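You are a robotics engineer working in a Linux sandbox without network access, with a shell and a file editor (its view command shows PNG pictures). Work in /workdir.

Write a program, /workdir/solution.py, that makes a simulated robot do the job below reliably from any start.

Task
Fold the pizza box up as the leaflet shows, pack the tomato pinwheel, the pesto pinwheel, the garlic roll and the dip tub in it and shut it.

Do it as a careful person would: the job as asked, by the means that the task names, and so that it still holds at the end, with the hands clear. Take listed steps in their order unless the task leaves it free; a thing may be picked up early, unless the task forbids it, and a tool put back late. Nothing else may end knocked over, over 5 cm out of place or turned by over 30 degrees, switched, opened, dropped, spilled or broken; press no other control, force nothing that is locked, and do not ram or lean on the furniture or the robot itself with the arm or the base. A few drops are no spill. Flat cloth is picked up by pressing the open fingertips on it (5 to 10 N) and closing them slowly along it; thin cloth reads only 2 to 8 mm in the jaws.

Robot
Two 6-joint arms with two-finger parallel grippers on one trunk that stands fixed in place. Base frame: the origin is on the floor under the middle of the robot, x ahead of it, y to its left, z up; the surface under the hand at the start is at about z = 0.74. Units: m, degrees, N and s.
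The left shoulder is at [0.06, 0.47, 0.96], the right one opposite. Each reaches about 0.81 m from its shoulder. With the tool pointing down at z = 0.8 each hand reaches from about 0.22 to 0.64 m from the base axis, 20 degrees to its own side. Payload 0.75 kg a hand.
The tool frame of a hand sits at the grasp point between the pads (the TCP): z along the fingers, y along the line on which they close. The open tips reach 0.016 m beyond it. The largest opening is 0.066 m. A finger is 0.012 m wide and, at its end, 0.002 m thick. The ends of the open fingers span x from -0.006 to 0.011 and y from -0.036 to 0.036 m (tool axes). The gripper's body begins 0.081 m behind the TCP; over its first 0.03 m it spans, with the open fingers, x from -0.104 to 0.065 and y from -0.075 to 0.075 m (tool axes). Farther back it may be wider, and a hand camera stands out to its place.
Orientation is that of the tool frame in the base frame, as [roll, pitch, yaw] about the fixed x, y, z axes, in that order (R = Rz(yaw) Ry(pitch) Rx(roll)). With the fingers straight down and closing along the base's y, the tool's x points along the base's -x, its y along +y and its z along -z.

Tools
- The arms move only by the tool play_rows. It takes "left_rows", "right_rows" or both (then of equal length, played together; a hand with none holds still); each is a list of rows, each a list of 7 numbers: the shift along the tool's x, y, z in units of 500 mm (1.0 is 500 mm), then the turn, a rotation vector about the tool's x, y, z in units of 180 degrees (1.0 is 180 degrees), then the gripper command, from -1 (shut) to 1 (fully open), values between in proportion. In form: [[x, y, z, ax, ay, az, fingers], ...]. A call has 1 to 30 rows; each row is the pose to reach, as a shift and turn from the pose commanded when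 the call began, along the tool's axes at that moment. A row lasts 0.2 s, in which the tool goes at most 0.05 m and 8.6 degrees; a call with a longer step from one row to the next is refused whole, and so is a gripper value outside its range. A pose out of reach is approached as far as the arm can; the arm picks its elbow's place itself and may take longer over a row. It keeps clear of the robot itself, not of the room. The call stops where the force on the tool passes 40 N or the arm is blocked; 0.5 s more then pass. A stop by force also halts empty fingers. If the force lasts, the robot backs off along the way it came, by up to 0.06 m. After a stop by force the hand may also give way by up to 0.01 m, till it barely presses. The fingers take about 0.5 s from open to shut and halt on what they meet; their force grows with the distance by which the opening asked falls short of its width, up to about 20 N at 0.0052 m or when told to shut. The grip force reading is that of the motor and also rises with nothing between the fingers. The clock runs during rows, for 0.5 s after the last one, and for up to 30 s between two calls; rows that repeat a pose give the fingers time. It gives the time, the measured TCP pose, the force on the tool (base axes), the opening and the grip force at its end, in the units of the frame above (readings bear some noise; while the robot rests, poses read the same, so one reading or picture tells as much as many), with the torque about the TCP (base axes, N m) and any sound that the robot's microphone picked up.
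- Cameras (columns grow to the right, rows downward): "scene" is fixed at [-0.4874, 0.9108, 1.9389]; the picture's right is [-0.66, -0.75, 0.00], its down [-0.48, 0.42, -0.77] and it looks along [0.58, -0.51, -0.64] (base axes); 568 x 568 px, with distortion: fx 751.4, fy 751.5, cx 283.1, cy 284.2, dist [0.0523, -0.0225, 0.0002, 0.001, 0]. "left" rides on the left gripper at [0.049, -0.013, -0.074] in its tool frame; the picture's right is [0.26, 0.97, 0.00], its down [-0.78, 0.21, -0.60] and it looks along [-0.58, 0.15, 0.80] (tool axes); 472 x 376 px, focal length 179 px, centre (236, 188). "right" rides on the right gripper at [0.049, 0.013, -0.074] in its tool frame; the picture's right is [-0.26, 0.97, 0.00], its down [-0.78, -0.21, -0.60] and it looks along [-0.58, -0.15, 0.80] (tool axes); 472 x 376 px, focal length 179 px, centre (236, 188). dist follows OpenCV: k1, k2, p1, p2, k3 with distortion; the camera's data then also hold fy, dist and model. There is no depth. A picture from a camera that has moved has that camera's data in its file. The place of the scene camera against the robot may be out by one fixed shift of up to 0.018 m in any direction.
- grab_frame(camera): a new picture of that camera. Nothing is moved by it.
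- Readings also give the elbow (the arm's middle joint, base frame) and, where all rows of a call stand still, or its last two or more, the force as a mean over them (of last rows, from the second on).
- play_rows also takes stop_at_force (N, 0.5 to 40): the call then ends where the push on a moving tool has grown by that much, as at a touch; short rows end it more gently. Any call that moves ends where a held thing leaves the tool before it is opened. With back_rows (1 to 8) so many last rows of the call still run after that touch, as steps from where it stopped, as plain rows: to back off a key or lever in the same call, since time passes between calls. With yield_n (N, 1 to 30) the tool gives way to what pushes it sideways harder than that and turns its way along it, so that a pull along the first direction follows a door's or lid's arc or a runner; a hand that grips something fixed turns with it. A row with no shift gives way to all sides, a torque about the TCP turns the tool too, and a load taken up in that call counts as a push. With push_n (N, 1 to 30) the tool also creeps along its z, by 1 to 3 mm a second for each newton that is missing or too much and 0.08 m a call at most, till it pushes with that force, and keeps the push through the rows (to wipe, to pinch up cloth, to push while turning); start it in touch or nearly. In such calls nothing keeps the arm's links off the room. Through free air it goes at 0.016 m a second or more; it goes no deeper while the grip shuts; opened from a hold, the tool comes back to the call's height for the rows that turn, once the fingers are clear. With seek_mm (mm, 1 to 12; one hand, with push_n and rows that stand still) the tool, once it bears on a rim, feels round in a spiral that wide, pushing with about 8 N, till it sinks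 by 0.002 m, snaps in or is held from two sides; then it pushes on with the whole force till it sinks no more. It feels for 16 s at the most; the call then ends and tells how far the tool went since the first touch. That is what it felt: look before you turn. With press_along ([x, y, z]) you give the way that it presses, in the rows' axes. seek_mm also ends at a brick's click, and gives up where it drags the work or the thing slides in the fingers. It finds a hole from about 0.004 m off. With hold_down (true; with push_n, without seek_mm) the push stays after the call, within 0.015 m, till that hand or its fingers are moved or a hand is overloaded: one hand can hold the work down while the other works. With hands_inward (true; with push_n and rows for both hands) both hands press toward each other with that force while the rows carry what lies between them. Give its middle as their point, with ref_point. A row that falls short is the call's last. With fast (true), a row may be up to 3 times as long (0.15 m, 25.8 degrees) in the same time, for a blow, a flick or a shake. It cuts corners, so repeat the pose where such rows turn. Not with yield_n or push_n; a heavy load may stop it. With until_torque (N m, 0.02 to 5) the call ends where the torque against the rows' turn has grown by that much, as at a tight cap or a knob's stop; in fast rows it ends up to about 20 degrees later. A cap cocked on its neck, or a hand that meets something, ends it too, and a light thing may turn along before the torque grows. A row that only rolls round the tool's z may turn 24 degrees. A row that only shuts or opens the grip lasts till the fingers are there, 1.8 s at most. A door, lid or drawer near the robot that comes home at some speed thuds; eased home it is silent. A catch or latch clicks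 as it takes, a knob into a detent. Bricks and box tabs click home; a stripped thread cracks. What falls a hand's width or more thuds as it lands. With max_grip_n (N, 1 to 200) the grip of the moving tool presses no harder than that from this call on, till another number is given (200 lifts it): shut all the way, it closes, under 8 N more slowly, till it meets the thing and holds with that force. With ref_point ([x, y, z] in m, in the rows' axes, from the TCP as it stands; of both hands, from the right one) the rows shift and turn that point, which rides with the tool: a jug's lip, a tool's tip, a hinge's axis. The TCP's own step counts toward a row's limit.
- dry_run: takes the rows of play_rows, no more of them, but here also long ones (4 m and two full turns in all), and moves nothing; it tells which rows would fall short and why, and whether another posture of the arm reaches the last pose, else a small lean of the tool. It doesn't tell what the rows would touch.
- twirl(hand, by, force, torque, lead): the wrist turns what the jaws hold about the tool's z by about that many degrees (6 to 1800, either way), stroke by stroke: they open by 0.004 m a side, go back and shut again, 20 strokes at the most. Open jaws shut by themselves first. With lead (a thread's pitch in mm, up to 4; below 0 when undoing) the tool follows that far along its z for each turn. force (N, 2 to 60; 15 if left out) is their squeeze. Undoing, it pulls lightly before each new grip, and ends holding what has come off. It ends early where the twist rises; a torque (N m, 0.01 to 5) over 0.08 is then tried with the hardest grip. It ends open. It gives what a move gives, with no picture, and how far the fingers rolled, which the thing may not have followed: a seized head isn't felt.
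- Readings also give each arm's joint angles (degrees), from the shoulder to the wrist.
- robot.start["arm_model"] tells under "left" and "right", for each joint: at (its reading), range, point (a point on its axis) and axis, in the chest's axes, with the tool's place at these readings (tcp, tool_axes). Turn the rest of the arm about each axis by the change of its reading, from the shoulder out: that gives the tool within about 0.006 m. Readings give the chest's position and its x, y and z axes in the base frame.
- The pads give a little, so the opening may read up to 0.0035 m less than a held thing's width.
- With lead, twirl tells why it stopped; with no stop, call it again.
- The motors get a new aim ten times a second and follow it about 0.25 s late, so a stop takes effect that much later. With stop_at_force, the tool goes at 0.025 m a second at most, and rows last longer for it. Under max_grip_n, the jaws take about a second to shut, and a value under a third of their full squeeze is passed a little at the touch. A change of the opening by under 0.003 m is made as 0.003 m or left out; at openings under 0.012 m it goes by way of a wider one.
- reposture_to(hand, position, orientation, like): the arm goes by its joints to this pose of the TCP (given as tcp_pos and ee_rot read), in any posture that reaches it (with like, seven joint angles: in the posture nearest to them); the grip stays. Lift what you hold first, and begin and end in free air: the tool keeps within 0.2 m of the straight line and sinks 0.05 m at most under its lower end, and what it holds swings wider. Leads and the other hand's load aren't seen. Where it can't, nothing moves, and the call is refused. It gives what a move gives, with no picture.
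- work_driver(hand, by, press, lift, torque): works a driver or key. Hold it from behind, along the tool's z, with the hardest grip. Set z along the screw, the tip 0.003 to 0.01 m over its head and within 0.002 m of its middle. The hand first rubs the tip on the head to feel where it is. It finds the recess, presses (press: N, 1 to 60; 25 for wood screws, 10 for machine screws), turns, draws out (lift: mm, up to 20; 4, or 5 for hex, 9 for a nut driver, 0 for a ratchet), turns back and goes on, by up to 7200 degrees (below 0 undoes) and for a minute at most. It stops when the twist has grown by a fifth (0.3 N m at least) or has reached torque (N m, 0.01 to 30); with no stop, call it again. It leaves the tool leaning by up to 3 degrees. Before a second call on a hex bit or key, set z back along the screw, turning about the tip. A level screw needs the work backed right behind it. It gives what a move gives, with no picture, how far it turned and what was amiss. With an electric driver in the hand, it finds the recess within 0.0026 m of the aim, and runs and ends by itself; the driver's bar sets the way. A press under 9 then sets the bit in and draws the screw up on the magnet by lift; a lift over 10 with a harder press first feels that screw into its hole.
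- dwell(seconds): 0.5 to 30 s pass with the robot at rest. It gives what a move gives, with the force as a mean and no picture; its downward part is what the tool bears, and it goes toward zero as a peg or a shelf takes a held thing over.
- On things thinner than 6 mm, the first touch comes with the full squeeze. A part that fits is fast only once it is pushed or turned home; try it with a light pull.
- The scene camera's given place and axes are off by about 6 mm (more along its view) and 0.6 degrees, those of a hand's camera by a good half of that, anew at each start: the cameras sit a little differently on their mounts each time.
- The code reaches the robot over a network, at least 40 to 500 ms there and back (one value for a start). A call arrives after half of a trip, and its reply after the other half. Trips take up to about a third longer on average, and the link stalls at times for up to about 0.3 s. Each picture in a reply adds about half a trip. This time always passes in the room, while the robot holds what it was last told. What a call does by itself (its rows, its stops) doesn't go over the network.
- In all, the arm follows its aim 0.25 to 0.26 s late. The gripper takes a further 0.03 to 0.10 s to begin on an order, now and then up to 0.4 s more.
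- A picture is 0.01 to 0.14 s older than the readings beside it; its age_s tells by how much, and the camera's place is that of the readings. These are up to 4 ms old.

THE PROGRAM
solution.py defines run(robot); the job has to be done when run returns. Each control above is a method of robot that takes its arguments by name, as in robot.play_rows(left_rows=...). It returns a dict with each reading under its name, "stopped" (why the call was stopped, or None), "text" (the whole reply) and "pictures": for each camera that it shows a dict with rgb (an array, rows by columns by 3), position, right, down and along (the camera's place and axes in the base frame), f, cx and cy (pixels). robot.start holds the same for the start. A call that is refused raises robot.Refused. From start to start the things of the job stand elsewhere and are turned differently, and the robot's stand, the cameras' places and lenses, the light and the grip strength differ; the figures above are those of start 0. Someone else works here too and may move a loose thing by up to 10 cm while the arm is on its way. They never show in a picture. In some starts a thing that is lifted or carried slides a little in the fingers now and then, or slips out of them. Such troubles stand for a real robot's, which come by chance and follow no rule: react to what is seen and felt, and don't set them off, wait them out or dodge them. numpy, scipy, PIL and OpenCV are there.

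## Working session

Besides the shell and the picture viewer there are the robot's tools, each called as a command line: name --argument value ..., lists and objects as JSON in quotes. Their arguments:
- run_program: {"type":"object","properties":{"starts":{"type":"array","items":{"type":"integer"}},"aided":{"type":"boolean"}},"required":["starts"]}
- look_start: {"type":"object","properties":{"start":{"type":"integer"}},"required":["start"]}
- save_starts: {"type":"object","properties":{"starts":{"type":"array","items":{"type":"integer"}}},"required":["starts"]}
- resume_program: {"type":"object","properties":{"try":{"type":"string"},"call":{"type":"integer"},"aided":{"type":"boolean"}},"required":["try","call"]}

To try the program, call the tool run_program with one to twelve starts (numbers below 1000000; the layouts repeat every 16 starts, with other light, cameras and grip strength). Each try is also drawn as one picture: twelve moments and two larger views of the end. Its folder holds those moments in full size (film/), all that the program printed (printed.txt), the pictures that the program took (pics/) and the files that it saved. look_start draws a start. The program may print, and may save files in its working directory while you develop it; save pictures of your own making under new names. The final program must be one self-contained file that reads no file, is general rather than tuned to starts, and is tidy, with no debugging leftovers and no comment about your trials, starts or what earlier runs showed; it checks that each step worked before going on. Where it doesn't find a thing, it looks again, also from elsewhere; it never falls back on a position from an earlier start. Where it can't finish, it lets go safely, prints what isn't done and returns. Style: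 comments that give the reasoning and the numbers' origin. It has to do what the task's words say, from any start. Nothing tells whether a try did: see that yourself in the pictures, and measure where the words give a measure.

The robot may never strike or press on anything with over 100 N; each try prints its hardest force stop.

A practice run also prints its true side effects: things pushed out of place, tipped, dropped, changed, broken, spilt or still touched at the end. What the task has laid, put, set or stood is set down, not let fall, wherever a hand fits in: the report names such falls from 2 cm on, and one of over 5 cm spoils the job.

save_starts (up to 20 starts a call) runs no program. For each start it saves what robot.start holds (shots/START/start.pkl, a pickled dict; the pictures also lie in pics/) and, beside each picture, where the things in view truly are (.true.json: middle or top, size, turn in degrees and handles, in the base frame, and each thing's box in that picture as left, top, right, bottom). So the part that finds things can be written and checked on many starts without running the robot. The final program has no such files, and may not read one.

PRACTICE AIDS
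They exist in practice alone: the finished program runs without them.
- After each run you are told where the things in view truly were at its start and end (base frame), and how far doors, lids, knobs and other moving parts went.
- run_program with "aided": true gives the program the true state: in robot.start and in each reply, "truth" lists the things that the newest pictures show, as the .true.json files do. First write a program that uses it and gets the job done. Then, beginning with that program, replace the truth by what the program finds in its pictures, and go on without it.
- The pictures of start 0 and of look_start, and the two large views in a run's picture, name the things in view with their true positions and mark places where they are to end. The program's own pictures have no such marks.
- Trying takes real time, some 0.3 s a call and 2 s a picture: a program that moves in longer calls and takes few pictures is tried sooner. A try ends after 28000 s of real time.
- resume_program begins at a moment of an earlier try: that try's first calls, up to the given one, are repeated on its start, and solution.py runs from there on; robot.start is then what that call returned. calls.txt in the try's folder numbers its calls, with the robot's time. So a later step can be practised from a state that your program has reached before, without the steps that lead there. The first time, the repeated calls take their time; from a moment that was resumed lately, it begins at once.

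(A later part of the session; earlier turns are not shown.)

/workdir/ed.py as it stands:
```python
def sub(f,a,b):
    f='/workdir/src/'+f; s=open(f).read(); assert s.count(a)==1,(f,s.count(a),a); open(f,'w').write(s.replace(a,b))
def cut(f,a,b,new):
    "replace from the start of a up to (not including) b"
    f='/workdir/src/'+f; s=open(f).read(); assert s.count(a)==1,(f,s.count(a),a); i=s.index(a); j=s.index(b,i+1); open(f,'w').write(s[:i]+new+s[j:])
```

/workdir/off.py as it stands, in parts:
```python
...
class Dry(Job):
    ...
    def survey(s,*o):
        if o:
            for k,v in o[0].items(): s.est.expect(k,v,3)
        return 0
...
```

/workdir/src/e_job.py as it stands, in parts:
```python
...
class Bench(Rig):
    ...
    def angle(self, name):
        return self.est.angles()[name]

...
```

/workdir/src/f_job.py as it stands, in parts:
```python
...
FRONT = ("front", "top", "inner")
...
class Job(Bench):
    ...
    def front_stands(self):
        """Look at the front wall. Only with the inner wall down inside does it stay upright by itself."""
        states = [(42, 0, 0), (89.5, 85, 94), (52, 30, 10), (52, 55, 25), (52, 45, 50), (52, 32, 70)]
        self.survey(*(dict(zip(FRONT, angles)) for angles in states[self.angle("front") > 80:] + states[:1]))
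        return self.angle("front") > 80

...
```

```bash
cd /workdir && cat src/a_math.py src/b_box.py src/c_food.py src/dev.py
```

```text
import re
from contextlib import suppress
from copy import deepcopy
from functools import partial
from itertools import product

import cv2
import numpy as np
from numpy.lib.stride_tricks import sliding_window_view
from scipy.ndimage import binary_erosion, map_coordinates
from scipy.signal import fftconvolve
from scipy.spatial.transform import Rotation

# Lengths are millimetres and angles degrees throughout; only the calls to the robot use metres.
HANDS = ("left", "right")
X, Y, UP = np.eye(3)
NONE = np.zeros(3)
# The table's top and near edge in the base frame, and the top of the 12 mm serving board.
TABLE, TABLE_EDGE, BOARD = 740.0, 270.0, 752.0


def turn(vec):
    return cv2.Rodrigues(np.radians(np.asarray(vec, float)))[0]


def turn_vec(R):
    return Rotation.from_matrix(R).as_rotvec(degrees=True)


def Rx(a):
    return turn([a, 0, 0])


def Ry(a):
    return turn([0, a, 0])


def Rz(a):
    return turn([0, 0, a])


def vec(*a):
    return np.array(a, float)


def norm(v):
    return float(np.linalg.norm(v))


def unit(v):
    return np.asarray(v, float) / norm(v)


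def cos(a):
    return np.cos(np.radians(a))


def sin(a):
    return np.sin(np.radians(a))


def atan2(y, x):
    return np.degrees(np.arctan2(y, x))


def wrap(a):
    return (a + 180) % 360 - 180


class Trouble(Exception):
    """A step did not come out as it should."""


# ---------------------------------------------------------------- the arm

# Link lengths from robot.start["arm_model"], with all joints turned back to zero.
UPPER = vec(59.55, 0, 300)
FORE = 300.0
WRIST_TO_TCP = 199.7
DOWN = np.diag([-1.0, 1.0, -1.0])
SHOULDER = {"left": vec(60, 470, 960), "right": vec(60, -470, 960)}


def forward(hand, q):
    """TCP, tool axes and the six joints' axes and points."""
    s = SHOULDER[hand]
    R0 = Rz(q[0])
    elbow = s + R0 @ Ry(q[1]) @ UPPER
    R2 = R0 @ Ry(q[1] + q[2])
    wrist = elbow + R2[:, 2] * FORE
    R3 = R2 @ Rz(q[3])
    R = R3 @ Ry(q[4]) @ Rz(q[5])
    axes = np.array([UP, R0[:, 1], R0[:, 1], R2[:, 2], R3[:, 1], R[:, 2]])
    return wrist + R[:, 2] * WRIST_TO_TCP, R, axes, np.array([s, s, elbow, wrist, wrist, wrist])


def inverse(hand, p, R):
    """The joints for a tool pose (elbow up, wrist bent down), or None out of reach."""
    w = p - R[:, 2] * WRIST_TO_TCP - SHOULDER[hand]
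    a, skew = norm(UPPER), atan2(UPPER[0], UPPER[2])
    c = (w @ w - a * a - FORE * FORE) / (2 * a * FORE)
    if c > 0.9995:
        return None
    bend = np.degrees(np.arccos(c))
    q0 = atan2(w[1], w[0])
    q1 = atan2(np.hypot(w[0], w[1]), w[2]) - atan2(FORE * sin(bend), a + FORE * c) - skew
    M = (Rz(q0) @ Ry(q1 + bend + skew)).T @ R
    q4 = np.degrees(np.arccos(np.clip(M[2, 2], -1, 1)))
    return vec(q0, q1, bend + skew, atan2(M[1, 2], M[0, 2]), q4, atan2(M[2, 1], -M[2, 0]))


def weight_torque(hand, q):
    """Rough torque of the arm's own weight on each joint (N m): three lumps, upper arm to hand."""
    _, R, axes, at = forward(hand, q)
    torque = np.zeros(6)
    for last, kg, c in ((1, 0.8, 0.3 * at[1] + 0.7 * at[2]), (2, 0.75, 0.4 * at[2] + 0.6 * at[3]),
                        (5, 0.9, at[3] + 90 * R[:, 2] - 12 * R[:, 0])):
        arm = (c - at[:last + 1]) / 1000
        torque[:last + 1] += 9.81 * kg * (axes[:last + 1, 1] * arm[:, 0] - axes[:last + 1, 0] * arm[:, 1])
    return torque


def tool(azimuth, lean, roll=0.0):
    """Fingers leaning from straight down toward an azimuth; at roll 0 the camera is underneath."""
    return Rz(azimuth) @ Ry(-lean) @ DOWN @ Rz(roll)


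def aimed(azimuth, lean, closing):
    """As tool(), rolled so that the tool's y lies as nearly as it can along `closing`."""
    z = tool(azimuth, lean)[:, 2]
    y = unit(closing - z * (z @ closing))
    return np.array([np.cross(y, z), y, z]).T


def balls(hand, q, gap):
    """The arm from the elbow on as spheres (x, y, z, radius); the first ten are the fingers."""
    p, R, _, at = forward(hand, q)
    lens = 13 if hand == "right" else -13
    local = [(x, s * (gap / 2 + y), z, r) for x, y, z, r in
             ((2.5, 2, 12, 5), (2, 5, 0, 9), (1, 9, -15, 13), (0, 12, -32, 18), (0, 15, -55, 24)) for s in (1, -1)]
    local += [(0, y, -91, 25) for y in (-56, -28, 0, 28, 56)]
    local += [(50, lens, -82, 13), (-50, 0, -125, 16), (-88, 0, -116, 30), (-6, 0, -128, 32), (0, 0, -165, 28)]
    local = np.array(local, float)
    fore = [np.r_[at[3] + (at[2] - at[3]) * k / FORE, r] for k, r in ((0, 32), (50, 42), (95, 42), (150, 30), (210, 30), (255, 32), (300, 42))]
    return np.r_[np.c_[local[:, :3] @ R.T + p, local[:, 3]], fore]


def apart(a, b):
    return float((np.linalg.norm(a[:, None, :3] - b[:, :3], axis=2) - a[:, None, 3] - b[:, 3]).min())


# ---------------------------------------------------------------- the box

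# Box frame: origin on the table under the middle of the base, +y toward the front wall, -y toward
# the lid, +x toward the side that is far from the robot. Outlines are those of the flat blank.
CARD = 3.0


def mirror(outline):
    return [(-x, y) for x, y in outline[::-1]]


def both(half):
    return half + mirror(half)


def blank():
    """name: (parent, a point of its crease, the crease's axis for folding inward, outline)."""
    panels = {
        "base": (None, (0, 0), (0, 0), both([(81.5, -86.5), (81.5, 86.5)])),
        "front": ("base", (0, 86.5), (1, 0), both([(81.6, 86.5), (81.6, 136.5)])),
        "top": ("front", (0, 136.5), (1, 0), both([(78, 136.5), (78, 143.6)])),
        "inner": ("top", (0, 143.6), (1, 0),
                  both([(78, 143.6), (75.5, 192), (62, 192), (60, 195), (29, 195), (27, 192)])),
        "back": ("base", (0, -86.5), (-1, 0), both([(81.4, -136.6), (81.4, -86.5)])),
        "lid": ("back", (0, -136.6), (-1, 0), both([(77.2, -299), (77.3, -136.6)])),
        "flap": ("lid", (0, -299), (-1, 0), both([(60, -340.3), (71, -299)])),
    }
    for s, side in ((1, "far"), (-1, "near")):
        f = (lambda outline: outline) if s > 0 else mirror
        panels[side] = ("base", (81.5 * s, 0), (0, -s),
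                        f([(81.5, -83.3), (131.5, -83.3), (131.5, 83.3), (81.5, 83.3)]))
        panels[side + " front ear"] = (side, (0, 83.3), (1, 0), f(
            [(84.9, 83.3), (129.7, 83.3), (129.7, 123.8), (119, 142.4), (84.9, 142.4)]))
        panels[side + " back ear"] = (side, (0, -83.3), (-1, 0), f(
            [(84.9, -139.4), (119.2, -139.4), (129.7, -120), (129.7, -83.3), (84.9, -83.3)]))
        panels[side + " wing"] = ("lid", (77.3 * s, 0), (0, -s), f(
            [(77.3, -291), (117.9, -275.5), (118, -188), (109.8, -169.3), (101.4, -156.6),
             (93.5, -148.6), (86, -143.3), (77.3, -141.8)]))
    return {k: (v[0], vec(*v[1], CARD / 2), vec(*v[2], 0), np.array(v[3], float)) for k, v in panels.items()}


PANELS = blank()
NAMES = list(PANELS)
PANEL_BLOCK = {k: (np.r_[v[3].min(0), 0], np.r_[v[3].max(0), CARD]) for k, v in PANELS.items()}
# The outlines in short steps, so that they can be drawn even where a corner lies behind a camera.
RIMS = {k: np.array([(*p, CARD / 2) for a, b in zip(v[3], np.roll(v[3], -1, 0))
                     for p in np.linspace(a, b, 8, endpoint=False)]) for k, v in PANELS.items()}
SLOT = [(26.8, 77), (26.8, 81.5), (63.2, 81.5), (63.2, 77)]


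def inside(outline, p):
    a, b = outline[:, None], np.roll(outline, -1, 0)[:, None]
    across = (a[..., 1] > p[:, 1]) != (b[..., 1] > p[:, 1])
    x = a[..., 0] + (b[..., 0] - a[..., 0]) * (p[:, 1] - a[..., 1]) / (b[..., 1] - a[..., 1] + 1e-9)
    return (across & (p[:, 0] < x)).sum(0) % 2 == 1


def face_samples():
    """Points spread evenly over each panel, from a 10 mm lattice that is askew to its edges."""
    P = np.array([(x, y, CARD / 2) for x, y in product(range(-380, 380, 10), repeat=2)]) @ Rz(31.7).T
    return {name: P[inside(panel[3], P)] for name, panel in PANELS.items()}


def edge_samples():
    """Points every 4 mm along the panels' rims: panel, place, outward normal, the panel beyond a crease."""
    rims = [(n, PANELS[n][3]) for n in NAMES] + [("base", np.array(s)) for s in (SLOT, mirror(SLOT))]
    panel, place, normal, beyond = [], [], [], []
    for name, outline in rims:
        for a, b in zip(outline, np.roll(outline, -1, 0)):
            length = norm(b - a)
            if length < 4:
                continue
            count, t = max(1, int(length / 4)), (b - a) / length
            p = a + np.outer(1.5 + (np.arange(count) + 0.5) / count * (length - 3), t)
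            n = vec(t[1], -t[0])
            other = np.full(count, -1)
            for k, m in enumerate(NAMES):
                if m != name:
                    other[inside(PANELS[m][3], p + n)] = k
            panel += [NAMES.index(name)] * count
            place += list(p)
            normal += [n] * count
            beyond += list(other)
    return np.array(panel), np.array(place), np.array(normal), np.array(beyond)


FACES = face_samples()
EDGE_PANEL, EDGE_PLACE, EDGE_NORMAL, EDGE_BEYOND = edge_samples()


def ancestry():
    moves = np.zeros((len(NAMES), len(NAMES)), bool)
    for i, name in enumerate(NAMES):
        while name != "base":
            moves[i, NAMES.index(name)] = True
            name = PANELS[name][0]
    return moves


MOVED_BY = ancestry()


def fold(angles, R=np.eye(3), t=np.zeros(3)):
    """For each panel the map (R, t) from the flat blank to its folded place."""
    out = {"base": (R, t)}
    for name, (parent, pivot, axis, _) in PANELS.items():
        if parent:
            Rp, tp = out[parent]
            Q = turn(axis * angles.get(name, 0.0))
            out[name] = (Rp @ Q, tp + Rp @ (pivot - Q @ pivot))
    return out


# ---------------------------------------------------------------- the food

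# name: (height of the rings that show it, width in the jaws, its place in the box). The places are
# 64 mm apart, which leaves room for the fingers between the foods and for the wings beside them.
FOOD = {"tomato pinwheel": (23, 52, (32, -34)), "pesto pinwheel": (23, 52, (-32, -34)),
        "garlic roll": (15, 42, (32, 30)), "dip tub": (29, 46, (-32, 30))}
FOOD_RADIUS = 27.0


def spot_food(cam, name, around, span, taken=()):
    """The likeliest place of a food within `span` of a point on the surface that it stands on, or None.

    The picture is laid onto the level of the food's rings, a point a mm. A filter for circular symmetry
    answers to spiral, lid and outline alike, and not to the board's grain; colour tells which food it is."""
    ticks = np.arange(-span - 32, span + 33.0)
    grid = np.stack(np.meshgrid(ticks, ticks, FOOD[name][0], indexing="ij"), -1)[:, :, 0] + around
    u = cam.project(grid)
    light, red, warm = (cam.sample(c, u, 0) for c in (cam.light, cam.red, cam.warm))
    seen = ((warm > 0.3) | (light > 62)) & ((grid - cam.p) @ cam.R[:, 2] > 25)
    x, y = np.mgrid[-32:33, -32:33]

    def mean(image, inner, outer, kernel=1):
        ring = (np.hypot(x, y) >= inner) & (np.hypot(x, y) <= outer)
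        return fftconvolve(image, ring * kernel / ring.sum(), "valid").real

    def rings(image, faint, inner, outer):
        gx, gy = np.gradient(image)
        direction = (gx + 1j * gy) ** 2 / (gx * gx + gy * gy + faint ** 2)
        return mean(direction * binary_erosion(seen, iterations=2), inner, outer, np.exp(-2j * np.arctan2(y, x)))

    def between(value, low, high):
        return np.clip(np.minimum(value - low, high - value) / 0.06 + 0.5, 0, 1)

    share, shade = mean(seen * 1.0, 0, 18), np.log(light + 10)
    redness, warmth = (mean(c * seen, 0, 18) / np.maximum(share, 0.3) for c in (red, warm))
    spiral = rings(shade, 0.02, 5, 20)
    outline = (rings(shade, 0.02, 24, 27.5) + rings(red, 0.015, 24, 27.5)) / 2
    # Mean redness: roll 0.26, pesto 0.3, tomato 0.45, the tub's label 0.9 (less in a glare) in a white rim.
    if name == "dip tub":
        score = (outline + rings(red, 0.015, 17, 22)) / 2 * between(mean(warm, 22, 24), -1, 0.45) * (redness > 0.1)
    elif name == "garlic roll":
        score = (1.4 * outline - abs(spiral - 0.05)) * between(redness, 0.15, 0.38) * between(warmth, 0.58, 1.1)
    else:
        low, high = (0.37, 0.64) if name == "tomato pinwheel" else (0.15, 0.38)
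        score = spiral * between(redness, low, high) * between(mean(warm, 18, 23), 0.5, 2)
    places = grid[32:-32, 32:-32] - UP * FOOD[name][0]
    for p in taken:
        score[np.linalg.norm((places - p)[..., :2], axis=2) < FOOD_RADIUS] = 0
    best = np.unravel_index((score * (share > 0.7)).argmax(), score.shape)
    cam.food_score = score[best]
    return places[best] if score[best] > 0.3 else None


# ---- dev helpers
import pickle, base64, time, traceback, zlib, inspect, builtins
np.set_printoptions(precision=1, suppress=True, linewidth=220)
_LOG=[]; _TXT=open('log.txt','w'); _ST={'calls':0,'truth':{}, 'ck':{}, 'last':{}}
SHORT={'right side':'near','left side':'far','right front ear':'near front ear','left front ear':'far front ear','right back ear':'near back ear','left back ear':'far back ear','front wall':'front','wall top':'top','inner wall':'inner','back wall':'back','lid':'lid','lid flap':'flap','right lid wing':'near wing','left lid wing':'far wing'}
ABBR={'near front ear':'nfe','far front ear':'ffe','near back ear':'nbe','far back ear':'fbe','near wing':'nw','far wing':'fw'}
def say(*a):
    builtins.print(f"[{_ST['calls']}]",*[round(float(x),1) if isinstance(x,(float,np.floating)) else x for x in a],file=_TXT,flush=True)
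def print(*a):
    builtins.print(f"[{_ST['calls']}]",*a); say('PRINT',*a)
def changes():
    T,L,o=_ST['truth'],_ST['last'],[]
    for n,t in T.items():
        if n in NAMES and 'now' in t:
            if abs(t['now']-L.get(n,0))>2.5: L[n]=t['now']; o.append(f"{ABBR.get(n,n)}={t['now']:.0f}")
        elif n=='pizza box' or n in FOOD:
            p=np.r_[np.array(t['centre'])*1000,wrap(t.get('yaw',0)+180)*(n=='pizza box')]
            if abs(p-L.get(n,0)).max()>3: L[n]=p; o.append(f"{n[:5]}={np.round(p).astype(int).tolist()}".replace(' ',''))
    return ' '.join(o)
class Spy:
    def __init__(s,r):
        s.r=r; s.start=r.start; s.Refused=r.Refused; s.note(r.start)
    def note(s,d):
        for t in d.get('truth',[]) or []:
            n=t['name'].replace('pizza box ',''); t=dict(t); t['call']=_ST['calls']; _ST['truth'][SHORT.get(n,n)]=t
    def __getattr__(s,n):
        def f(**k):
            d=getattr(s.r,n)(**k); _ST['calls']+=1; s.note(d)
            e={a:b for a,b in d.items() if a not in('pictures','text')}; e['fn']=n; e['call']=_ST['calls']
            e['pictures']={c:{a:b for a,b in p.items() if a!='rgb'} for c,p in d.get('pictures',{}).items()}
            rig=_ST.get('rig')
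            if rig: e['x']=rig.est.x.copy(); e['arm']={h:(a.goal.copy(),a.way.copy(),a.sent,a.q.copy(),a.gap) for h,a in rig.arm.items()}
            if n=='grab_frame' and rig: e['C']=rig.est.C.astype(np.float64); e['jpg']=cv2.imencode('.png',d['pictures'][k['camera']]['rgb'])[1]
            _LOG.append(e)
            ex=[l for l in d.get('text','').split('\n') if l and not l.startswith(('left','right','time','chest','taken','stops so far'))]
            fr=[]; f_=inspect.currentframe().f_back
            while f_ and f_.f_code.co_name not in('attempt','run'):
                if f_.f_code.co_name not in('play','move','slide','travel','go','look','<listcomp>','<lambda>'): fr.append(f_.f_code.co_name)
                f_=f_.f_back
            ch=changes(); hands=[h for h in HANDS if h+'_rows' in k]
            if n!='grab_frame' or ch: say('<'.join(fr[:2]),*[f"{h[0]}{len(k[h+'_rows'])} w={d[h+'_grip_width']*1000:.1f} F={norm(d[h+'_force']):.0f}" for h in hands],ch,*(['!!',d.get('stopped'),ex] if d.get('stopped') or ex else []),d.get('heard') or '')
            return d
        return f
def cmp(rig):
    e=rig.est; T=_ST['truth']; A=e.angles()
    d=e.x[BOX_AT:BOX_AT+4][[0,1,3]]
    if 'pizza box' not in T: return f'est {d} '+' '.join(f'{ABBR.get(n,n)}={a:.0f}' for n,a in A.items() if abs(a)>2)
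    b=T['pizza box']; t=np.r_[np.array(b['centre'][:2])*1000,wrap(b['yaw']+180)]
    return f'est {d} err {d-t} '+' '.join(f"{ABBR.get(n,n)}={A[n]:.0f}/{T[n]['now']:.0f}" for n in NAMES if n in T and 'now' in T[n] and abs(A[n]-T[n]['now'])>3)
def checkpoint(rig,name):
    _ST['ck'][name]=(_ST['calls'],pickle.dumps({k:v for k,v in vars(rig).items() if k not in('arm','est','robot','reply','shape')}|{'arm':{h:{k:v for k,v in vars(a).items() if k!='est'} for h,a in rig.arm.items()},'est':vars(rig.est)}))
    T=_ST['truth']
    say('== done',name,'t',rig.reply.get('time'),' '.join(f"{ABBR.get(n,n)}={T[n]['now']:.0f}" for n in NAMES if n in T and abs(T[n].get('now',0))>2))
def restore(rig):
    _ST['calls']=RESUME[0]; S=pickle.loads(zlib.decompress(base64.b64decode(RESUME[1])))
    vars(rig.est).update(S.pop('est'))
    for h,a in S.pop('arm').items(): vars(rig.arm[h]).update({'adrift':False}|a)
    vars(rig).update(S); rig.reply=rig.robot.start
class Halt(BaseException): pass
_Job=Job
class Job(_Job):
    def __init__(s,robot):
        super().__init__(robot); _ST['rig']=s; _ST['skip']=RESUME is not None
    def withdraw(s):
        if _ST['skip']: _ST['skip']=False; return restore(s)
        super().withdraw()
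    def steps(s):
        L=list(super().steps())
        return L[[t for t,_ in L].index(RESUME[2])+1:] if RESUME else L
    def attempt(s,title,step):
        ok=super().attempt(title,step)
        if ok: checkpoint(s,title)
        if STOP and STOP in title: raise Halt
        return ok
    def survey(s,*o):
        t=time.process_time(); r=super().survey(*o); say('   survey',cmp(s),f'{time.process_time()-t:.1f}s'); return r
    def find_blank(s,again):
        super().find_blank(again); say('   found',cmp(s),s.est.x[:34])
    def see_food(s,cam,name,*a):
        p=super().see_food(cam,name,*a); T=_ST['truth'].get(name)
        say('   food',name,p,'err',None if p is None or not T else p[:2]-np.array(T['centre'][:2])*1000); return p
_run=run
def run(robot):
    try: _run(Spy(robot))
    except Halt: pass
    except Exception: say('\n'.join(l for l in traceback.format_exc().split('\n') if not l.strip().startswith(('~','^')))[-1200:]); builtins.print('CRASH')
    finally: pickle.dump(_LOG,open('log.pkl','wb')); pickle.dump(_ST['ck'],open('ck.pkl','wb'))
```

```bash
cd /workdir && cat src/c_est.py
```

```text
# ---------------------------------------------------------------- seeing


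class Camera:
    """A picture with the place it was taken from."""

    def __init__(self, name, pic, q=None):
        self.name, self.q, self.rgb = name, q, np.asarray(pic["rgb"])
        self.given = (np.array(pic["position"]) * 1000, np.array([pic["right"], pic["down"], pic["along"]]).T)
        self.p, self.R = self.given
        self.f = vec(pic["f"], pic.get("fy", pic["f"]))
        self.centre = vec(pic["cx"], pic["cy"]) - 0.5
        self.dist = np.array(pic["dist"]) if "dist" in pic else None
        im = cv2.GaussianBlur(self.rgb.astype(np.float32), (0, 0), 0.7)
        self.light, self.brown = im.mean(2), im[..., 0] - im[..., 2]
        # Log ratios of the colours don't change in a shadow. The grey table gives the colour cast.
        red, green, blue = np.log(im + 4).transpose(2, 0, 1)
        grey = (abs(red - blue) < 0.2) & (self.light > 60)
        self.warm, self.red = (c - (np.median(c[grey]) if grey.any() else 0) for c in (red - blue, red - green))
        # 1 for card (warm 0.53, red 0.2), -1 for grey, 0 for wood (red 0.37) and for the black robot.
        self.card = np.where(self.warm > 0.27, (self.red < 0.3) & (self.light > 25), -1.0 * (self.light > 62))
        self.card = self.card.astype(np.float32)

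    def hide(self, spheres):
        """Leave out what lies behind an arm, whose shiny parts would pass for table."""
        depth = (spheres[:, :3] - self.p) @ self.R[:, 2]
        behind = np.zeros(self.card.shape, np.uint8)
        for u, r, d in zip(self.project(spheres[:, :3]), spheres[:, 3], depth):
            if d > 1.5 * r:
                cv2.circle(behind, np.clip(u, -9999, 9999).astype(int).tolist(), int(1.25 * r * self.f[0] / d), 1, -1)
        self.card[(behind > 0) & (self.card < 0)] = 0

    def project(self, P):
        Q = (P - self.p) @ self.R
        x = Q[..., :2] / np.maximum(Q[..., 2:], 1.0)
        if self.dist is not None:
            k1, k2, p1, p2, k3 = self.dist
            r2, a, b = np.minimum((x * x).sum(-1, keepdims=True), 1), x[..., :1], x[..., 1:]
            x = x * (1 + r2 * (k1 + r2 * (k2 + r2 * k3))) + np.concatenate(
                [2 * p1 * a * b + p2 * (r2 + 2 * a * a), p1 * (r2 + 2 * b * b) + 2 * p2 * a * b], -1)
        return x * self.f + self.centre

    def sample(self, image, u, outside=np.nan):
        return map_coordinates(image, [u[..., 1], u[..., 0]], order=1, cval=outside)


# Layout of the estimate: for each arm 6 joint offsets, 2 flexes under weight and the camera's seat
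# (shift, turn); the scene camera's seat; the box's x, y, table height and yaw; one angle a crease.
ARM_AT = {"left": 0, "right": 14}
SCENE_AT, BOX_AT, CREASE_AT = 28, 34, 38
STATE = CREASE_AT + len(NAMES)


CREASE_MIN = 50
# Three straight edges of each open fingertip, in tool axes: a point, the next one, and one inside the finger.
FINGER_EDGES = np.array([[(a + d * k) * side, (a + d * (k + 0.02)) * side, vec(2.5, 36, 4) * side]
                         for a, d in ((vec(-2.5, 33, 16), vec(9.8, 0, 0)), (vec(7.3, 35.1, 16), vec(4.2, 8.4, -20)),
                                      (vec(-2.5, 33, 16), vec(-6, 1.6, -20)))
                         for k in (0.15, 0.3, 0.5, 0.7, 0.85) for side in (vec(1, 1, 1), vec(1, -1, 1))])


class Estimate:
    """All that is only known from pictures, as one Gaussian, updated picture by picture."""

    def __init__(self):
        self.forget()

    def forget(self):
        arm = [0.7, 0.5, 0.5, 2.0, 0.7, 4.0, 0.05, 0.1, 2.2, 2.2, 2.2, 0.4, 0.4, 0.4]
        spread = vec(*arm, *arm, 12, 12, 12, 0.7, 0.7, 0.7, 20, 20, 0.5, 4, *[0.02] * len(NAMES))
        self.x, self.C = np.zeros(STATE), np.diag(spread ** 2)
        self.x[BOX_AT:BOX_AT + 3] = 470, 0, TABLE

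    def joint_error(self, hand, q, x=None):
        x = (self.x if x is None else x)[ARM_AT[hand]:]
        return x[:6] + vec(0, x[6], x[7], 0, 0, 0) * weight_torque(hand, q)

    def box(self, x=None):
        x = self.x if x is None else x
        return Rz(x[BOX_AT + 3]), x[BOX_AT:BOX_AT + 3].copy()

    def angles(self, x=None):
        return dict(zip(NAMES, (self.x if x is None else x)[CREASE_AT:STATE]))

    def panels(self, x=None):
        return fold(self.angles(x), *self.box(x))

    def reset(self, i, value, spread):
        self.x[i] = value
        self.C[i, :] = self.C[:, i] = 0
        self.C[i, i] = spread ** 2

    def expect(self, name, angle, spread):
        self.reset(CREASE_AT + NAMES.index(name), angle, spread)

    def shaken(self, shift, yaw):
        for i, s in ((0, shift), (1, shift), (3, yaw)):
            self.C[BOX_AT + i, BOX_AT + i] += s * s

    def moved(self, x, y, yaw, spread):
        self.x[BOX_AT:BOX_AT + 2], self.x[BOX_AT + 3] = (x, y), yaw
        self.shaken(spread, spread / 2 + 1)

    def seat(self, cam, x):
        """Put the camera where x says (x[STATE:] is this picture's own small error).

        Returns the screws (index, turn axis, point, shift) by which the entries of x move it."""
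        p, R = cam.given
        eye, none = np.eye(3), np.zeros(3)
        if cam.name == "scene":
            i, pivot, frame, screws = SCENE_AT, p, eye, []
        else:
            a = ARM_AT[cam.name]
            p0, R0 = forward(cam.name, cam.q)[:2]
            pivot, frame, axes, at = forward(cam.name, cam.q + self.joint_error(cam.name, cam.q, x))
            p, R, i = pivot + frame @ R0.T @ (p - p0), frame @ R0.T @ R, a + 8
            load = weight_torque(cam.name, cam.q)
            screws = [(a + j, axes[j], at[j], none) for j in range(6)]
            screws += [(a + 5 + j, axes[j] * load[j], at[j], none) for j in (1, 2)]
        for first, axes in ((i, frame), (STATE, eye)):
            p, R = p + axes @ x[first:first + 3], turn(axes @ x[first + 3:first + 6]) @ R
            screws += [(first + j, none, p, axes[:, j]) for j in range(3)]
            screws += [(first + 3 + j, axes[:, j], p, none) for j in range(3)]
        cam.p, cam.R = p, R
        return screws

    def place(self, cam):
        self.seat(cam, np.r_[self.x, np.zeros(6)])
        return cam

    def rims(self, cam, x):
        """The rim samples on the faces that look toward the camera: places and outward normals."""
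        panels = self.panels(x)
        P, N = np.zeros((len(EDGE_PANEL), 3)), np.zeros((len(EDGE_PANEL), 3))
        facing = np.zeros(len(EDGE_PANEL))
        for k, name in enumerate(NAMES):
            R, t = panels[name]
            m = EDGE_PANEL == k
            mid = EDGE_PLACE[m] @ R[:, :2].T + R[:, 2] * CARD / 2 + t
            facing[m] = (cam.p - mid) @ R[:, 2] / np.linalg.norm(cam.p - mid, axis=1)
            P[m] = mid + np.outer(np.sign(facing[m]), R[:, 2] * CARD / 2)
            N[m] = EDGE_NORMAL[m] @ R[:, :2].T
        return panels, P, N, facing

    @staticmethod
    def crossings(cam, panels, P):
        """For the sight line to each point: is card in front of it, is card behind it?"""
        ray = P - cam.p
        depth = np.linalg.norm(ray, axis=1)
        before, behind = np.zeros(len(P), bool), np.zeros(len(P), bool)
        for name, (R, t) in panels.items():
            o, d = (cam.p - t) @ R, ray @ R
            s = (CARD / 2 - o[2]) / np.where(abs(d[:, 2]) < 1e-6, 1e-6, d[:, 2])
            hit = (s > 0) & inside(PANELS[name][3], o[:2] + s[:, None] * d[:, :2])
            before |= hit & (s * depth < depth - 2)
            behind |= hit & (s * depth >= depth - 2)
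        return before, behind

    def fit_fingers(self, cam):
        """The open fingertips in a hand's own picture tell how its camera is shifted on its mount."""
        p, R = forward(cam.name, cam.q)[:2]
        cam.p, cam.R = cam.given
        shift, light = np.zeros(3), np.log(cam.light + 10)
        for step, count in ((1, 11), (0.25, 4)):
            shifts = shift + step * np.array(list(product(range(-count, count + 1), repeat=3)))
            u, ahead, within = np.moveaxis(cam.project((FINGER_EDGES - shifts[:, None, None]) @ R.T + p), 2, 0)
            n = (ahead - u)[..., ::-1] * [1, -1]
            n *= np.sign(((u - within) * n).sum(-1, keepdims=True)) / np.linalg.norm(n, axis=-1, keepdims=True)
            contrast = (cam.sample(light, u + n, 0) - cam.sample(light, u - n, 0)).mean(1)
            shift = shifts[contrast.argmax()]
        if contrast.max() > 0.3:
            for k in range(3):
                self.reset(ARM_AT[cam.name] + 8 + k, shift[k], 0.6)

    def search(self, cams, span, turns, gain=0.06):
        """Try the box at every 4 mm within `span` and at these yaws; move it if it covers card far better there.

        Returns whether it moved, and the share of its area that is now seen on card, summed over the cameras."""
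        panels, cell, storey = fold(self.angles()), 4.0, 12.0
        P = np.concatenate([FACES[name] @ R.T + t for name, (R, t) in panels.items()])
        level = np.round((P[:, 2] - 2) / storey).clip(0).astype(int)
        m, n = int(span / cell), int(np.hypot(*P[:, :2].T).max() / cell) + 2
        ticks, (_, c) = np.arange(-m - n, m + n + 1) * cell, self.box()
        maps = np.zeros((level.max() + 1, len(ticks), len(ticks)), np.float32)
        for k, cam in product(set(level), cams):
            grid = np.stack(np.meshgrid(ticks, ticks, 2 + k * storey, indexing="ij"), -1)[:, :, 0] + c
            maps[k] += cam.sample(cam.card, cam.project(grid), 0) * ((grid - cam.p) @ cam.R[:, 2] > 25)
        windows = sliding_window_view(maps, (2 * m + 1, 2 * m + 1), (1, 2))
        yaws = self.x[BOX_AT + 3] + np.r_[0, turns]
        scores = np.array([windows[(level, *(np.round((P @ Rz(yaw).T)[:, :2] / cell).astype(int) + n).T)].mean(0)
                           for yaw in yaws])
        k, i, j = np.unravel_index(scores.argmax(), scores.shape)
        moved = scores.max() > scores[0, m - 1:m + 2, m - 1:m + 2].max() + gain
        if moved:
            for index, value, spread in ((0, c[0] + (i - m) * cell, 8), (1, c[1] + (j - m) * cell, 8), (3, wrap(yaws[k]), 3)):
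                self.reset(BOX_AT + index, value, spread)
        return moved, scores.max()

    def apparent(self, cam):
        """Where this camera alone would put the box."""
        trial = deepcopy(self)
        trial.search([cam], 120, (), gain=0)
        return trial.box()[1]

    def aim_scene(self, cam, apparent):
        """Turn the scene camera so that what it saw at `apparent` lies where the hands found the box."""
        by = np.degrees(np.cross(unit(apparent - cam.p), unit(self.box()[1] - cam.p)))
        for k in range(3):
            self.reset(SCENE_AT + 3 + k, by[k], 0.4)

    def choose(self, cams, options):
        """Of some sets of crease angles, the one whose outline covers most card and least table.

        The first is the expected one, and stands unless another is better by 500 square mm."""
        scores = np.zeros(len(options))
        scores[0] = 500
        for k, option in enumerate(options):
            panels = fold({**self.angles(), **option}, *self.box())
            outlines = [RIMS[name] @ R.T + t for name, (R, t) in panels.items()]
            for cam in cams:
                covered = np.zeros(cam.card.shape, np.uint8)
                for P in outlines:
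                    cv2.fillPoly(covered, [np.clip(cam.project(P) * 4, -40000, 40000).astype(np.int32)], 1, shift=2)
                at = next(iter(option))
                R, t = self.panels()[at]
                pixel = norm(R @ RIMS[at].mean(0) + t - cam.p) / cam.f[0]
                scores[k] += cam.card[covered > 0].sum() * pixel ** 2
        self.scores = scores
        return options[scores.argmax()]

    def update(self, cam, rounds=7):
        """Pull the estimate onto the card's edges in a picture. Returns (matched, expected) samples."""
        own = [0.2] * 3 + [0.01] * 3 if cam.name == "scene" else [0.7] * 3 + [0.15] * 3
        prior = np.r_[self.x, np.zeros(6)]
        C = np.zeros((STATE + 6, STATE + 6))
        C[:STATE, :STATE], C[STATE:, STATE:] = self.C, np.diag(vec(*own) ** 2)
        info, x, wide = np.linalg.inv(C), prior.copy(), C
        level = np.percentile(cam.brown, 92)
        # A crease shows as an edge once it is well folded. It belongs to the later of its two panels.
        cut = (EDGE_BEYOND < 0) | (self.x[CREASE_AT + np.maximum(EDGE_PANEL, EDGE_BEYOND)] > CREASE_MIN)
        robot = cv2.dilate((cv2.blur(cam.light, (7, 7)) < 48).astype(np.float32), np.ones((5, 5)))
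        for k in range(rounds):
            screws = self.seat(cam, x)
            panels, P, N, facing = self.rims(cam, x)
            u = cam.project(P)
            ok = cut & ((P - cam.p) @ cam.R[:, 2] > 25) & (abs(facing) > 0.12)
            ok &= cam.sample(robot, u, 1) == 0
            i = np.flatnonzero(ok)
            before, behind = self.crossings(cam, panels, P[i] + N[i] * 1.5)
            i = i[~before & ~behind]
            P, N, u = P[i], N[i], u[i]
            if len(i) < 8:
                return 0, len(i)
            D = np.stack([cam.project(P + e * 0.1) - u for e in np.eye(3)], -1) * 10
            tangent = np.cross(np.array([panels[n][0][:, 2] for n in NAMES])[EDGE_PANEL[i]], N)
            n = np.einsum("nij,nj->ni", D, tangent)[:, ::-1] * [1, -1]
            n /= np.linalg.norm(n, axis=1)[:, None] + 1e-9
            n *= np.sign(np.einsum("ni,nij,nj->n", n, D, N))[:, None]
            g = np.einsum("ni,nij->nj", n, D)
            J = np.zeros((len(i), STATE + 6))
            swing = lambda axis, at: (g * np.cross(np.radians(axis), P - at)).sum(1)
            for j, axis, at, shift in screws:
                J[:, j] = -swing(axis, at) - g @ shift
            J[:, BOX_AT:BOX_AT + 3] = g
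            J[:, BOX_AT + 3] = swing(UP, x[BOX_AT:BOX_AT + 3])
            for j, name in enumerate(NAMES):
                R, t = panels[name]
                J[:, CREASE_AT + j] = swing(R @ PANELS[name][2], R @ PANELS[name][1] + t) * MOVED_BY[EDGE_PANEL[i], j]
            # Search as far as the doubt that is left; it is narrowed from round to round.
            reach = np.clip(2.5 * np.sqrt(((J @ wide) * J).sum(1)), 2.5, 30)
            s = np.arange(-np.ceil(reach.max()) - 1.5, np.ceil(reach.max()) + 1.6, 0.5)
            line = u[:, None] + s[:, None] * n[:, None]
            profile = cam.sample(cam.brown, line)
            fall, s = np.nan_to_num(profile[:, :-4] - profile[:, 4:]), s[2:-2]
            fall[cam.sample(robot, line[:, 2:-2], 1) > 0] = 0
            best = np.argmax(fall * np.exp(-0.4 * (s / reach[:, None]) ** 2) * (abs(s) <= reach[:, None]), 1)
            best, row = np.clip(best, 1, len(s) - 2), np.arange(len(i))
            a, b, c = fall[row, best - 1], fall[row, best], fall[row, best + 1]
            miss = s[best] + 0.5 * np.clip((a - c) / (2 * np.minimum(a - 2 * b + c, -1e-6)), -1, 1)
            found = (b > 0.2 * level) & (a > 0) & (c > 0)
            step, scale = np.zeros(STATE + 6), np.maximum(0.6, reach / 5)
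            for _ in range(5):
                # Neighbouring samples share their errors, so four of them count as one.
                w = found / (1 + ((miss - J @ step) / scale) ** 2) ** 1.5 / scale ** 2 / 4
                H = info + J.T @ (J * w[:, None])
                step = np.linalg.solve(H, J.T @ (w * miss) + info @ (prior - x))
            x = x + step
            post = np.linalg.inv(H)
            wide = post + C * 0.3 ** (k + 1)
        good = found & (abs(miss - J @ step) < 1.2)
        self.seat(cam, x)
        self.x, self.C = x[:STATE], (post + post.T)[:STATE, :STATE] / 2
        cam.fit = (u, miss[:, None] * n + u, found, good, i)
        return int(good.sum()), len(i)
```

```bash
cd /workdir && python3 - <<'E'
from ed import *
sub('f_job.py','''        states = [(42, 0, 0), (89.5, 85, 94), (52, 30, 10), (52, 55, 25), (52, 45, 50), (52, 32, 70)]
        self.survey(*(dict(zip(FRONT, angles)) for angles in states[self.angle("front") > 80:] + states[:1]))
''','''        states = [(42, 0, 0), (52, 30, 10), (52, 55, 25), (52, 45, 50), (52, 32, 70)]
        states.insert(0 if self.angle("front") > 80 else 1, (89.5, 85, 94))
        self.survey(*(dict(zip(FRONT, angles)) for angles in states))
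''')
E
for s in 17 19 32 34 36 37; do echo == $s; grep -E 'seat_tabs|roll_front' runs/055_start$s*/log.txt | cut -c1-130; done; cat off.py | head -60
```

```text
== 17
[205] roll_front<lock_front l5 w=66.1 F=9  
[206] roll_front<lock_front l30 w=65.7 F=9 nfe=85 front=76 ffe=89 
[207] roll_front<lock_front l19 w=66.1 F=10 near=80 nfe=107 front=91 top=60 inner=14 
[208] roll_front<lock_front l8 w=46.4 F=6 pizza=[384,-93,741,15] near=89 nfe=92 top=87 inner=34 !! stopped in row 8 (left hand): t
[209] anchor<roll_front  
[210] anchor<roll_front  
[211] roll_front<lock_front l4 w=29.6 F=12 top=97 inner=52 !! stopped in row 4 (left hand): the held thing left the tool; the comm
[212] anchor<roll_front  
[213] anchor<roll_front  
[214] seat_tabs<lock_front l10 w=20.9 F=17 pizza=[384,-89,742,15] top=91 far=90 inner=71 
[215] seat_tabs<lock_front l8 w=11.0 F=14 top=70 inner=109 
[216] seat_tabs<lock_front l7 w=9.5 F=20  
[217] seat_tabs<lock_front l6 w=8.7 F=4  
[218] seat_tabs<lock_front l9 w=13.3 F=15  
[219] seat_tabs<lock_front l9 w=8.7 F=15 top=79 inner=102 
[220] seat_tabs<lock_front l6 w=8.7 F=14  !! None ['heard: click, click'] click, click
[221] seat_tabs<lock_front l8 w=10.3 F=17  
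[222] seat_tabs<lock_front l7 w=8.4 F=11  
[223] seat_tabs<lock_front l13 w=30.4 F=6 inner=99 
== 19
[209] roll_front<lock_front l5 w=66.0 F=8  
[210] roll_front<lock_front l30 w=65.8 F=9 front=72 ffe=88 
[211] roll_front<lock_front l20 w=66.0 F=11 near=82 front=91 nfe=105 top=61 inner=14 
[212] roll_front<lock_front l8 w=45.1 F=7 near=92 nfe=97 top=90 inner=27 !! stopped in row 8 (left hand): the held thing left the 
[213] anchor<roll_front  
[214] anchor<roll_front  
[215] roll_front<lock_front l4 w=31.3 F=14 pizza=[385,-91,741,16] nfe=91 top=97 inner=46 
[216] seat_tabs<lock_front l10 w=17.2 F=11 near=89 top=77 inner=89 
[217] seat_tabs<lock_front l8 w=11.1 F=14 top=68 inner=110 
[218] seat_tabs<lock_front l7 w=8.5 F=22 top=80 inner=100 !! None ['heard: click, click'] click, click
[219] seat_tabs<lock_front l13 w=30.4 F=4  
== 32
[197] roll_front<lock_front l6 w=66.0 F=8  
[198] roll_front<lock_front l30 w=65.6 F=7 nfe=83 near=72 front=72 ffe=89 
[199] roll_front<lock_front l20 w=65.6 F=13 nfe=112 near=79 front=91 top=62 inner=13 
[200] roll_front<lock_front l8 w=46.6 F=4 pizza=[385,-88,742,15] nfe=92 near=89 top=85 inner=41 !! stopped in row 8 (left hand): t
[201] anchor<roll_front inner=38 
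[202] anchor<roll_front  
[203] roll_front<lock_front l4 w=31.6 F=12 nfe=90 top=97 inner=48 
[204] seat_tabs<lock_front l10 w=8.5 F=3 top=72 inner=108 far=90 
[205] seat_tabs<lock_front l8 w=10.5 F=16 top=66 inner=112 
[206] seat_tabs<lock_front l7 w=8.2 F=20 top=80 inner=101 !! None ['heard: click, click'] click, click
[207] seat_tabs<lock_front l13 w=29.9 F=4  
== 34
[185] roll_front<lock_front l5 w=65.8 F=9  
[186] roll_front<lock_front l30 w=65.8 F=9 front=71 ffe=88 
[187] roll_front<lock_front l20 w=66.1 F=11 nfe=106 near=80 front=90 top=58 inner=14 
[188] roll_front<lock_front l8 w=46.4 F=21 near=92 top=80 inner=30 
[189] roll_front<lock_front l6 w=65.8 F=11 nfe=90 near=87 front=85 top=77 inner=20 
[190] roll_front<lock_front l7 w=45.5 F=13 nfe=93 near=90 front=90 top=94 inner=26 
[191] roll_front<lock_front l4 w=30.4 F=12 top=98 inner=47 !! stopped in row 4 (left hand): the held thing left the tool; the comm
[192] anchor<roll_front  
[193] anchor<roll_front nfe=90 
[194] seat_tabs<lock_front l10 w=8.4 F=11 top=72 inner=108 
[195] seat_tabs<lock_front l8 w=10.4 F=16 top=66 inner=113 
[196] seat_tabs<lock_front l7 w=8.4 F=22 top=80 inner=100 !! None ['heard: click, click'] click, click
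[197] seat_tabs<lock_front l13 w=30.2 F=4  
== 36
[196] roll_front<lock_front l5 w=66.0 F=8  
[197] roll_front<lock_front l30 w=65.7 F=9 nfe=84 front=73 ffe=89 
[198] roll_front<lock_front l20 w=66.0 F=11 nfe=107 near=81 front=91 top=62 inner=14 
[199] roll_front<lock_front l8 w=45.5 F=10 pizza=[382,-93,741,15] nfe=103 near=92 top=76 inner=38 ffe=93 !! stopped in row 8 (left
[200] anchor<roll_front ffe=90 
[201] anchor<roll_front  
[202] roll_front<lock_front l6 w=65.7 F=11 nfe=89 near=86 front=83 inner=29 
[203] roll_front<lock_front l7 w=46.2 F=11 nfe=92 near=89 front=89 top=90 inner=34 far=90 
[204] roll_front<lock_front l4 w=31.4 F=5 top=96 inner=50 !! stopped in row 4 (left hand): the held thing left the tool; the comma
[205] anchor<roll_front  
[206] anchor<roll_front  
[207] seat_tabs<lock_front l10 w=20.5 F=10 pizza=[380,-89,742,14] top=88 inner=76 
[208] seat_tabs<lock_front l8 w=11.2 F=13 top=70 inner=109 
[209] seat_tabs<lock_front l7 w=8.6 F=22 top=81 inner=100 !! None ['heard: click, click'] click, click
[210] seat_tabs<lock_front l13 w=30.4 F=5  
== 37
[196] roll_front<lock_front l5 w=65.9 F=9  
[197] roll_front<lock_front l30 w=65.7 F=7 nfe=85 near=75 front=75 ffe=89 
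[198] roll_front<lock_front l19 w=65.9 F=11 nfe=104 near=81 front=91 top=60 inner=14 
[199] roll_front<lock_front l8 w=44.6 F=10 nfe=92 near=91 top=98 inner=23 
[200] roll_front<lock_front l4 w=29.8 F=11 inner=50 !! stopped in row 4 (left hand): the held thing left the tool; the commanded p
[201] anchor<roll_front  
[202] anchor<roll_front  
[203] seat_tabs<lock_front l10 w=16.0 F=13 near=88 top=75 inner=94 
[204] seat_tabs<lock_front l8 w=10.8 F=15 nfe=90 top=67 inner=111 
[205] seat_tabs<lock_front l7 w=8.4 F=20 top=80 inner=100 !! None ['heard: click, click'] click, click
[206] seat_tabs<lock_front l13 w=30.4 F=5  
from lib import *
import inspect
class FakeRobot:
    start={'time':0}
    class Refused(Exception): pass
    def dwell(s,**k): pass
    for h in HANDS:
        start[h+'_tcp_pos']=PARK[h][0]/1000; start[h+'_ee_rot']=Rotation.from_matrix(PARK[h][1]).as_euler('xyz',degrees=True); start[h+'_force']=[0,0,0]; start[h+'_grip_width']=.066
class Dry(Job):
    quiet=1; worst=(99,''); 
    def __init__(s,x,y,yaw,**ang):
        super().__init__(FakeRobot()); s.est.x[BOX_AT:BOX_AT+2]=x,y; s.est.x[BOX_AT+3]=yaw; s.reply={}; s.packed=set(); s.rows=0
        for k,v in ang.items(): s.est.expect(k.replace('_',' '),v,1)
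    def survey(s,*o):
        if o:
            for k,v in o[0].items(): s.est.expect(k,v,3)
        return 0
    def settle(s,*a,**k): pass
    def anchor(s,*a): pass
    def look(s,*a): pass
    def play(s,tracks,**o):
        st=[f.function for f in inspect.stack()[1:9]]; st=[f for f in st if f not in('move','slide','travel','go','<lambda>')][:2]
        s.shape=s.est.panels(); s.rows+=max(map(len,tracks.values()))
        for h,t in tracks.items():
            a=s.arm[h]; Q=np.array([r[0] for r in t]); rs=[s.room(h,r[0],r[1]) for r in t]
            m={k:round(min(r[k] for r in rs)) for k in rs[0]}
            bb=min(body(s,h,r[0],r[1]) for r in t)
            warn=[f'{k}={v}' for k,v in m.items() if k not in('box','table') and v<15]+[f'body-box={bb:.0f}']*int(bb<10)+[f'q1={Q[:,1].max():.0f}']*int(Q[:,1].max()>66)+[f'q2={Q[:,2].min():.0f}']*int(Q[:,2].min()<35)+[f'q3={abs(Q[:,3]).max():.0f}']*int(abs(Q[:,3]).max()>120)+[f'q4={Q[:,4].min():.0f}']*int(Q[:,4].min()<20)+[f'q5={abs(Q[:,5]).max():.0f}']*int(abs(Q[:,5]).max()>155)
            s.worst=min(s.worst,(min([v for k,v in m.items() if k not in('box','table')]+[bb+5,3*(Q[:,4].min()-12),5*(69-Q[:,1].max()),2*(Q[:,2].min()-20),135-abs(Q[:,3]).max(),2*(170-abs(Q[:,5]).max())]),h[0]+' '+st[0]+' '+' '.join(warn)))
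            if s.quiet<2 and (warn or not s.quiet): print('  ',h[0],'<'.join(st),len(t),np.round(Q[-1]).astype(int),'arm',m['arm'],*warn)
            a.goal=a.q=Q[-1]; a.gap=t[-1][1]; a.width=max(a.gap,5.5)
            if len(t[-1])>2: a.push=t[-1][2]
def body(s,h,q,gap):
    b=balls(h,q,gap)[8:]; p,r=b[:,:3],b[:,3]
    return min((p[:,2]-r-740).min(),min((np.linalg.norm((p-t)@R-np.clip((p-t)@R,*PANEL_BLOCK[n]),axis=1)-r).min() for n,(R,t) in s.shape.items()))
def show(j,h,pt):
    p,R,gap=j.world(pt)[:3]; q=inverse(h,p-R@TIP,R); j.shape=j.est.panels()
    if q is None: return 'out of reach'
    return f"{np.round(q).astype(int)} "+' '.join(f'{k}={v:.0f}' for k,v in j.room(h,q,gap).items() if v<60)+f' body={body(j,h,q,gap):.0f}'
def scan(f,poses,most=10,**ang):
    out=[]
    for pose in poses:
        j=Dry(*pose[:3],**ang); j.quiet=2
        try: f(j,*pose[3:]); out.append((round(j.worst[0]),pose,j.worst[1]))
        except Trouble as t: pass
    for o in sorted(out,reverse=True)[:most]: print(*o)
if __name__=='__main__':
    j=Dry(450,-30,0); j.clicks=0
    for title,step in list(j.steps())[1:]:
        if 'packing' in title: continue
        print(title)
        try: step(0)
        except Trouble as t: print('   TROUBLE',t)
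        if 'locking' in title: j.clicks=2; step(0)
    print(j.rows)
```

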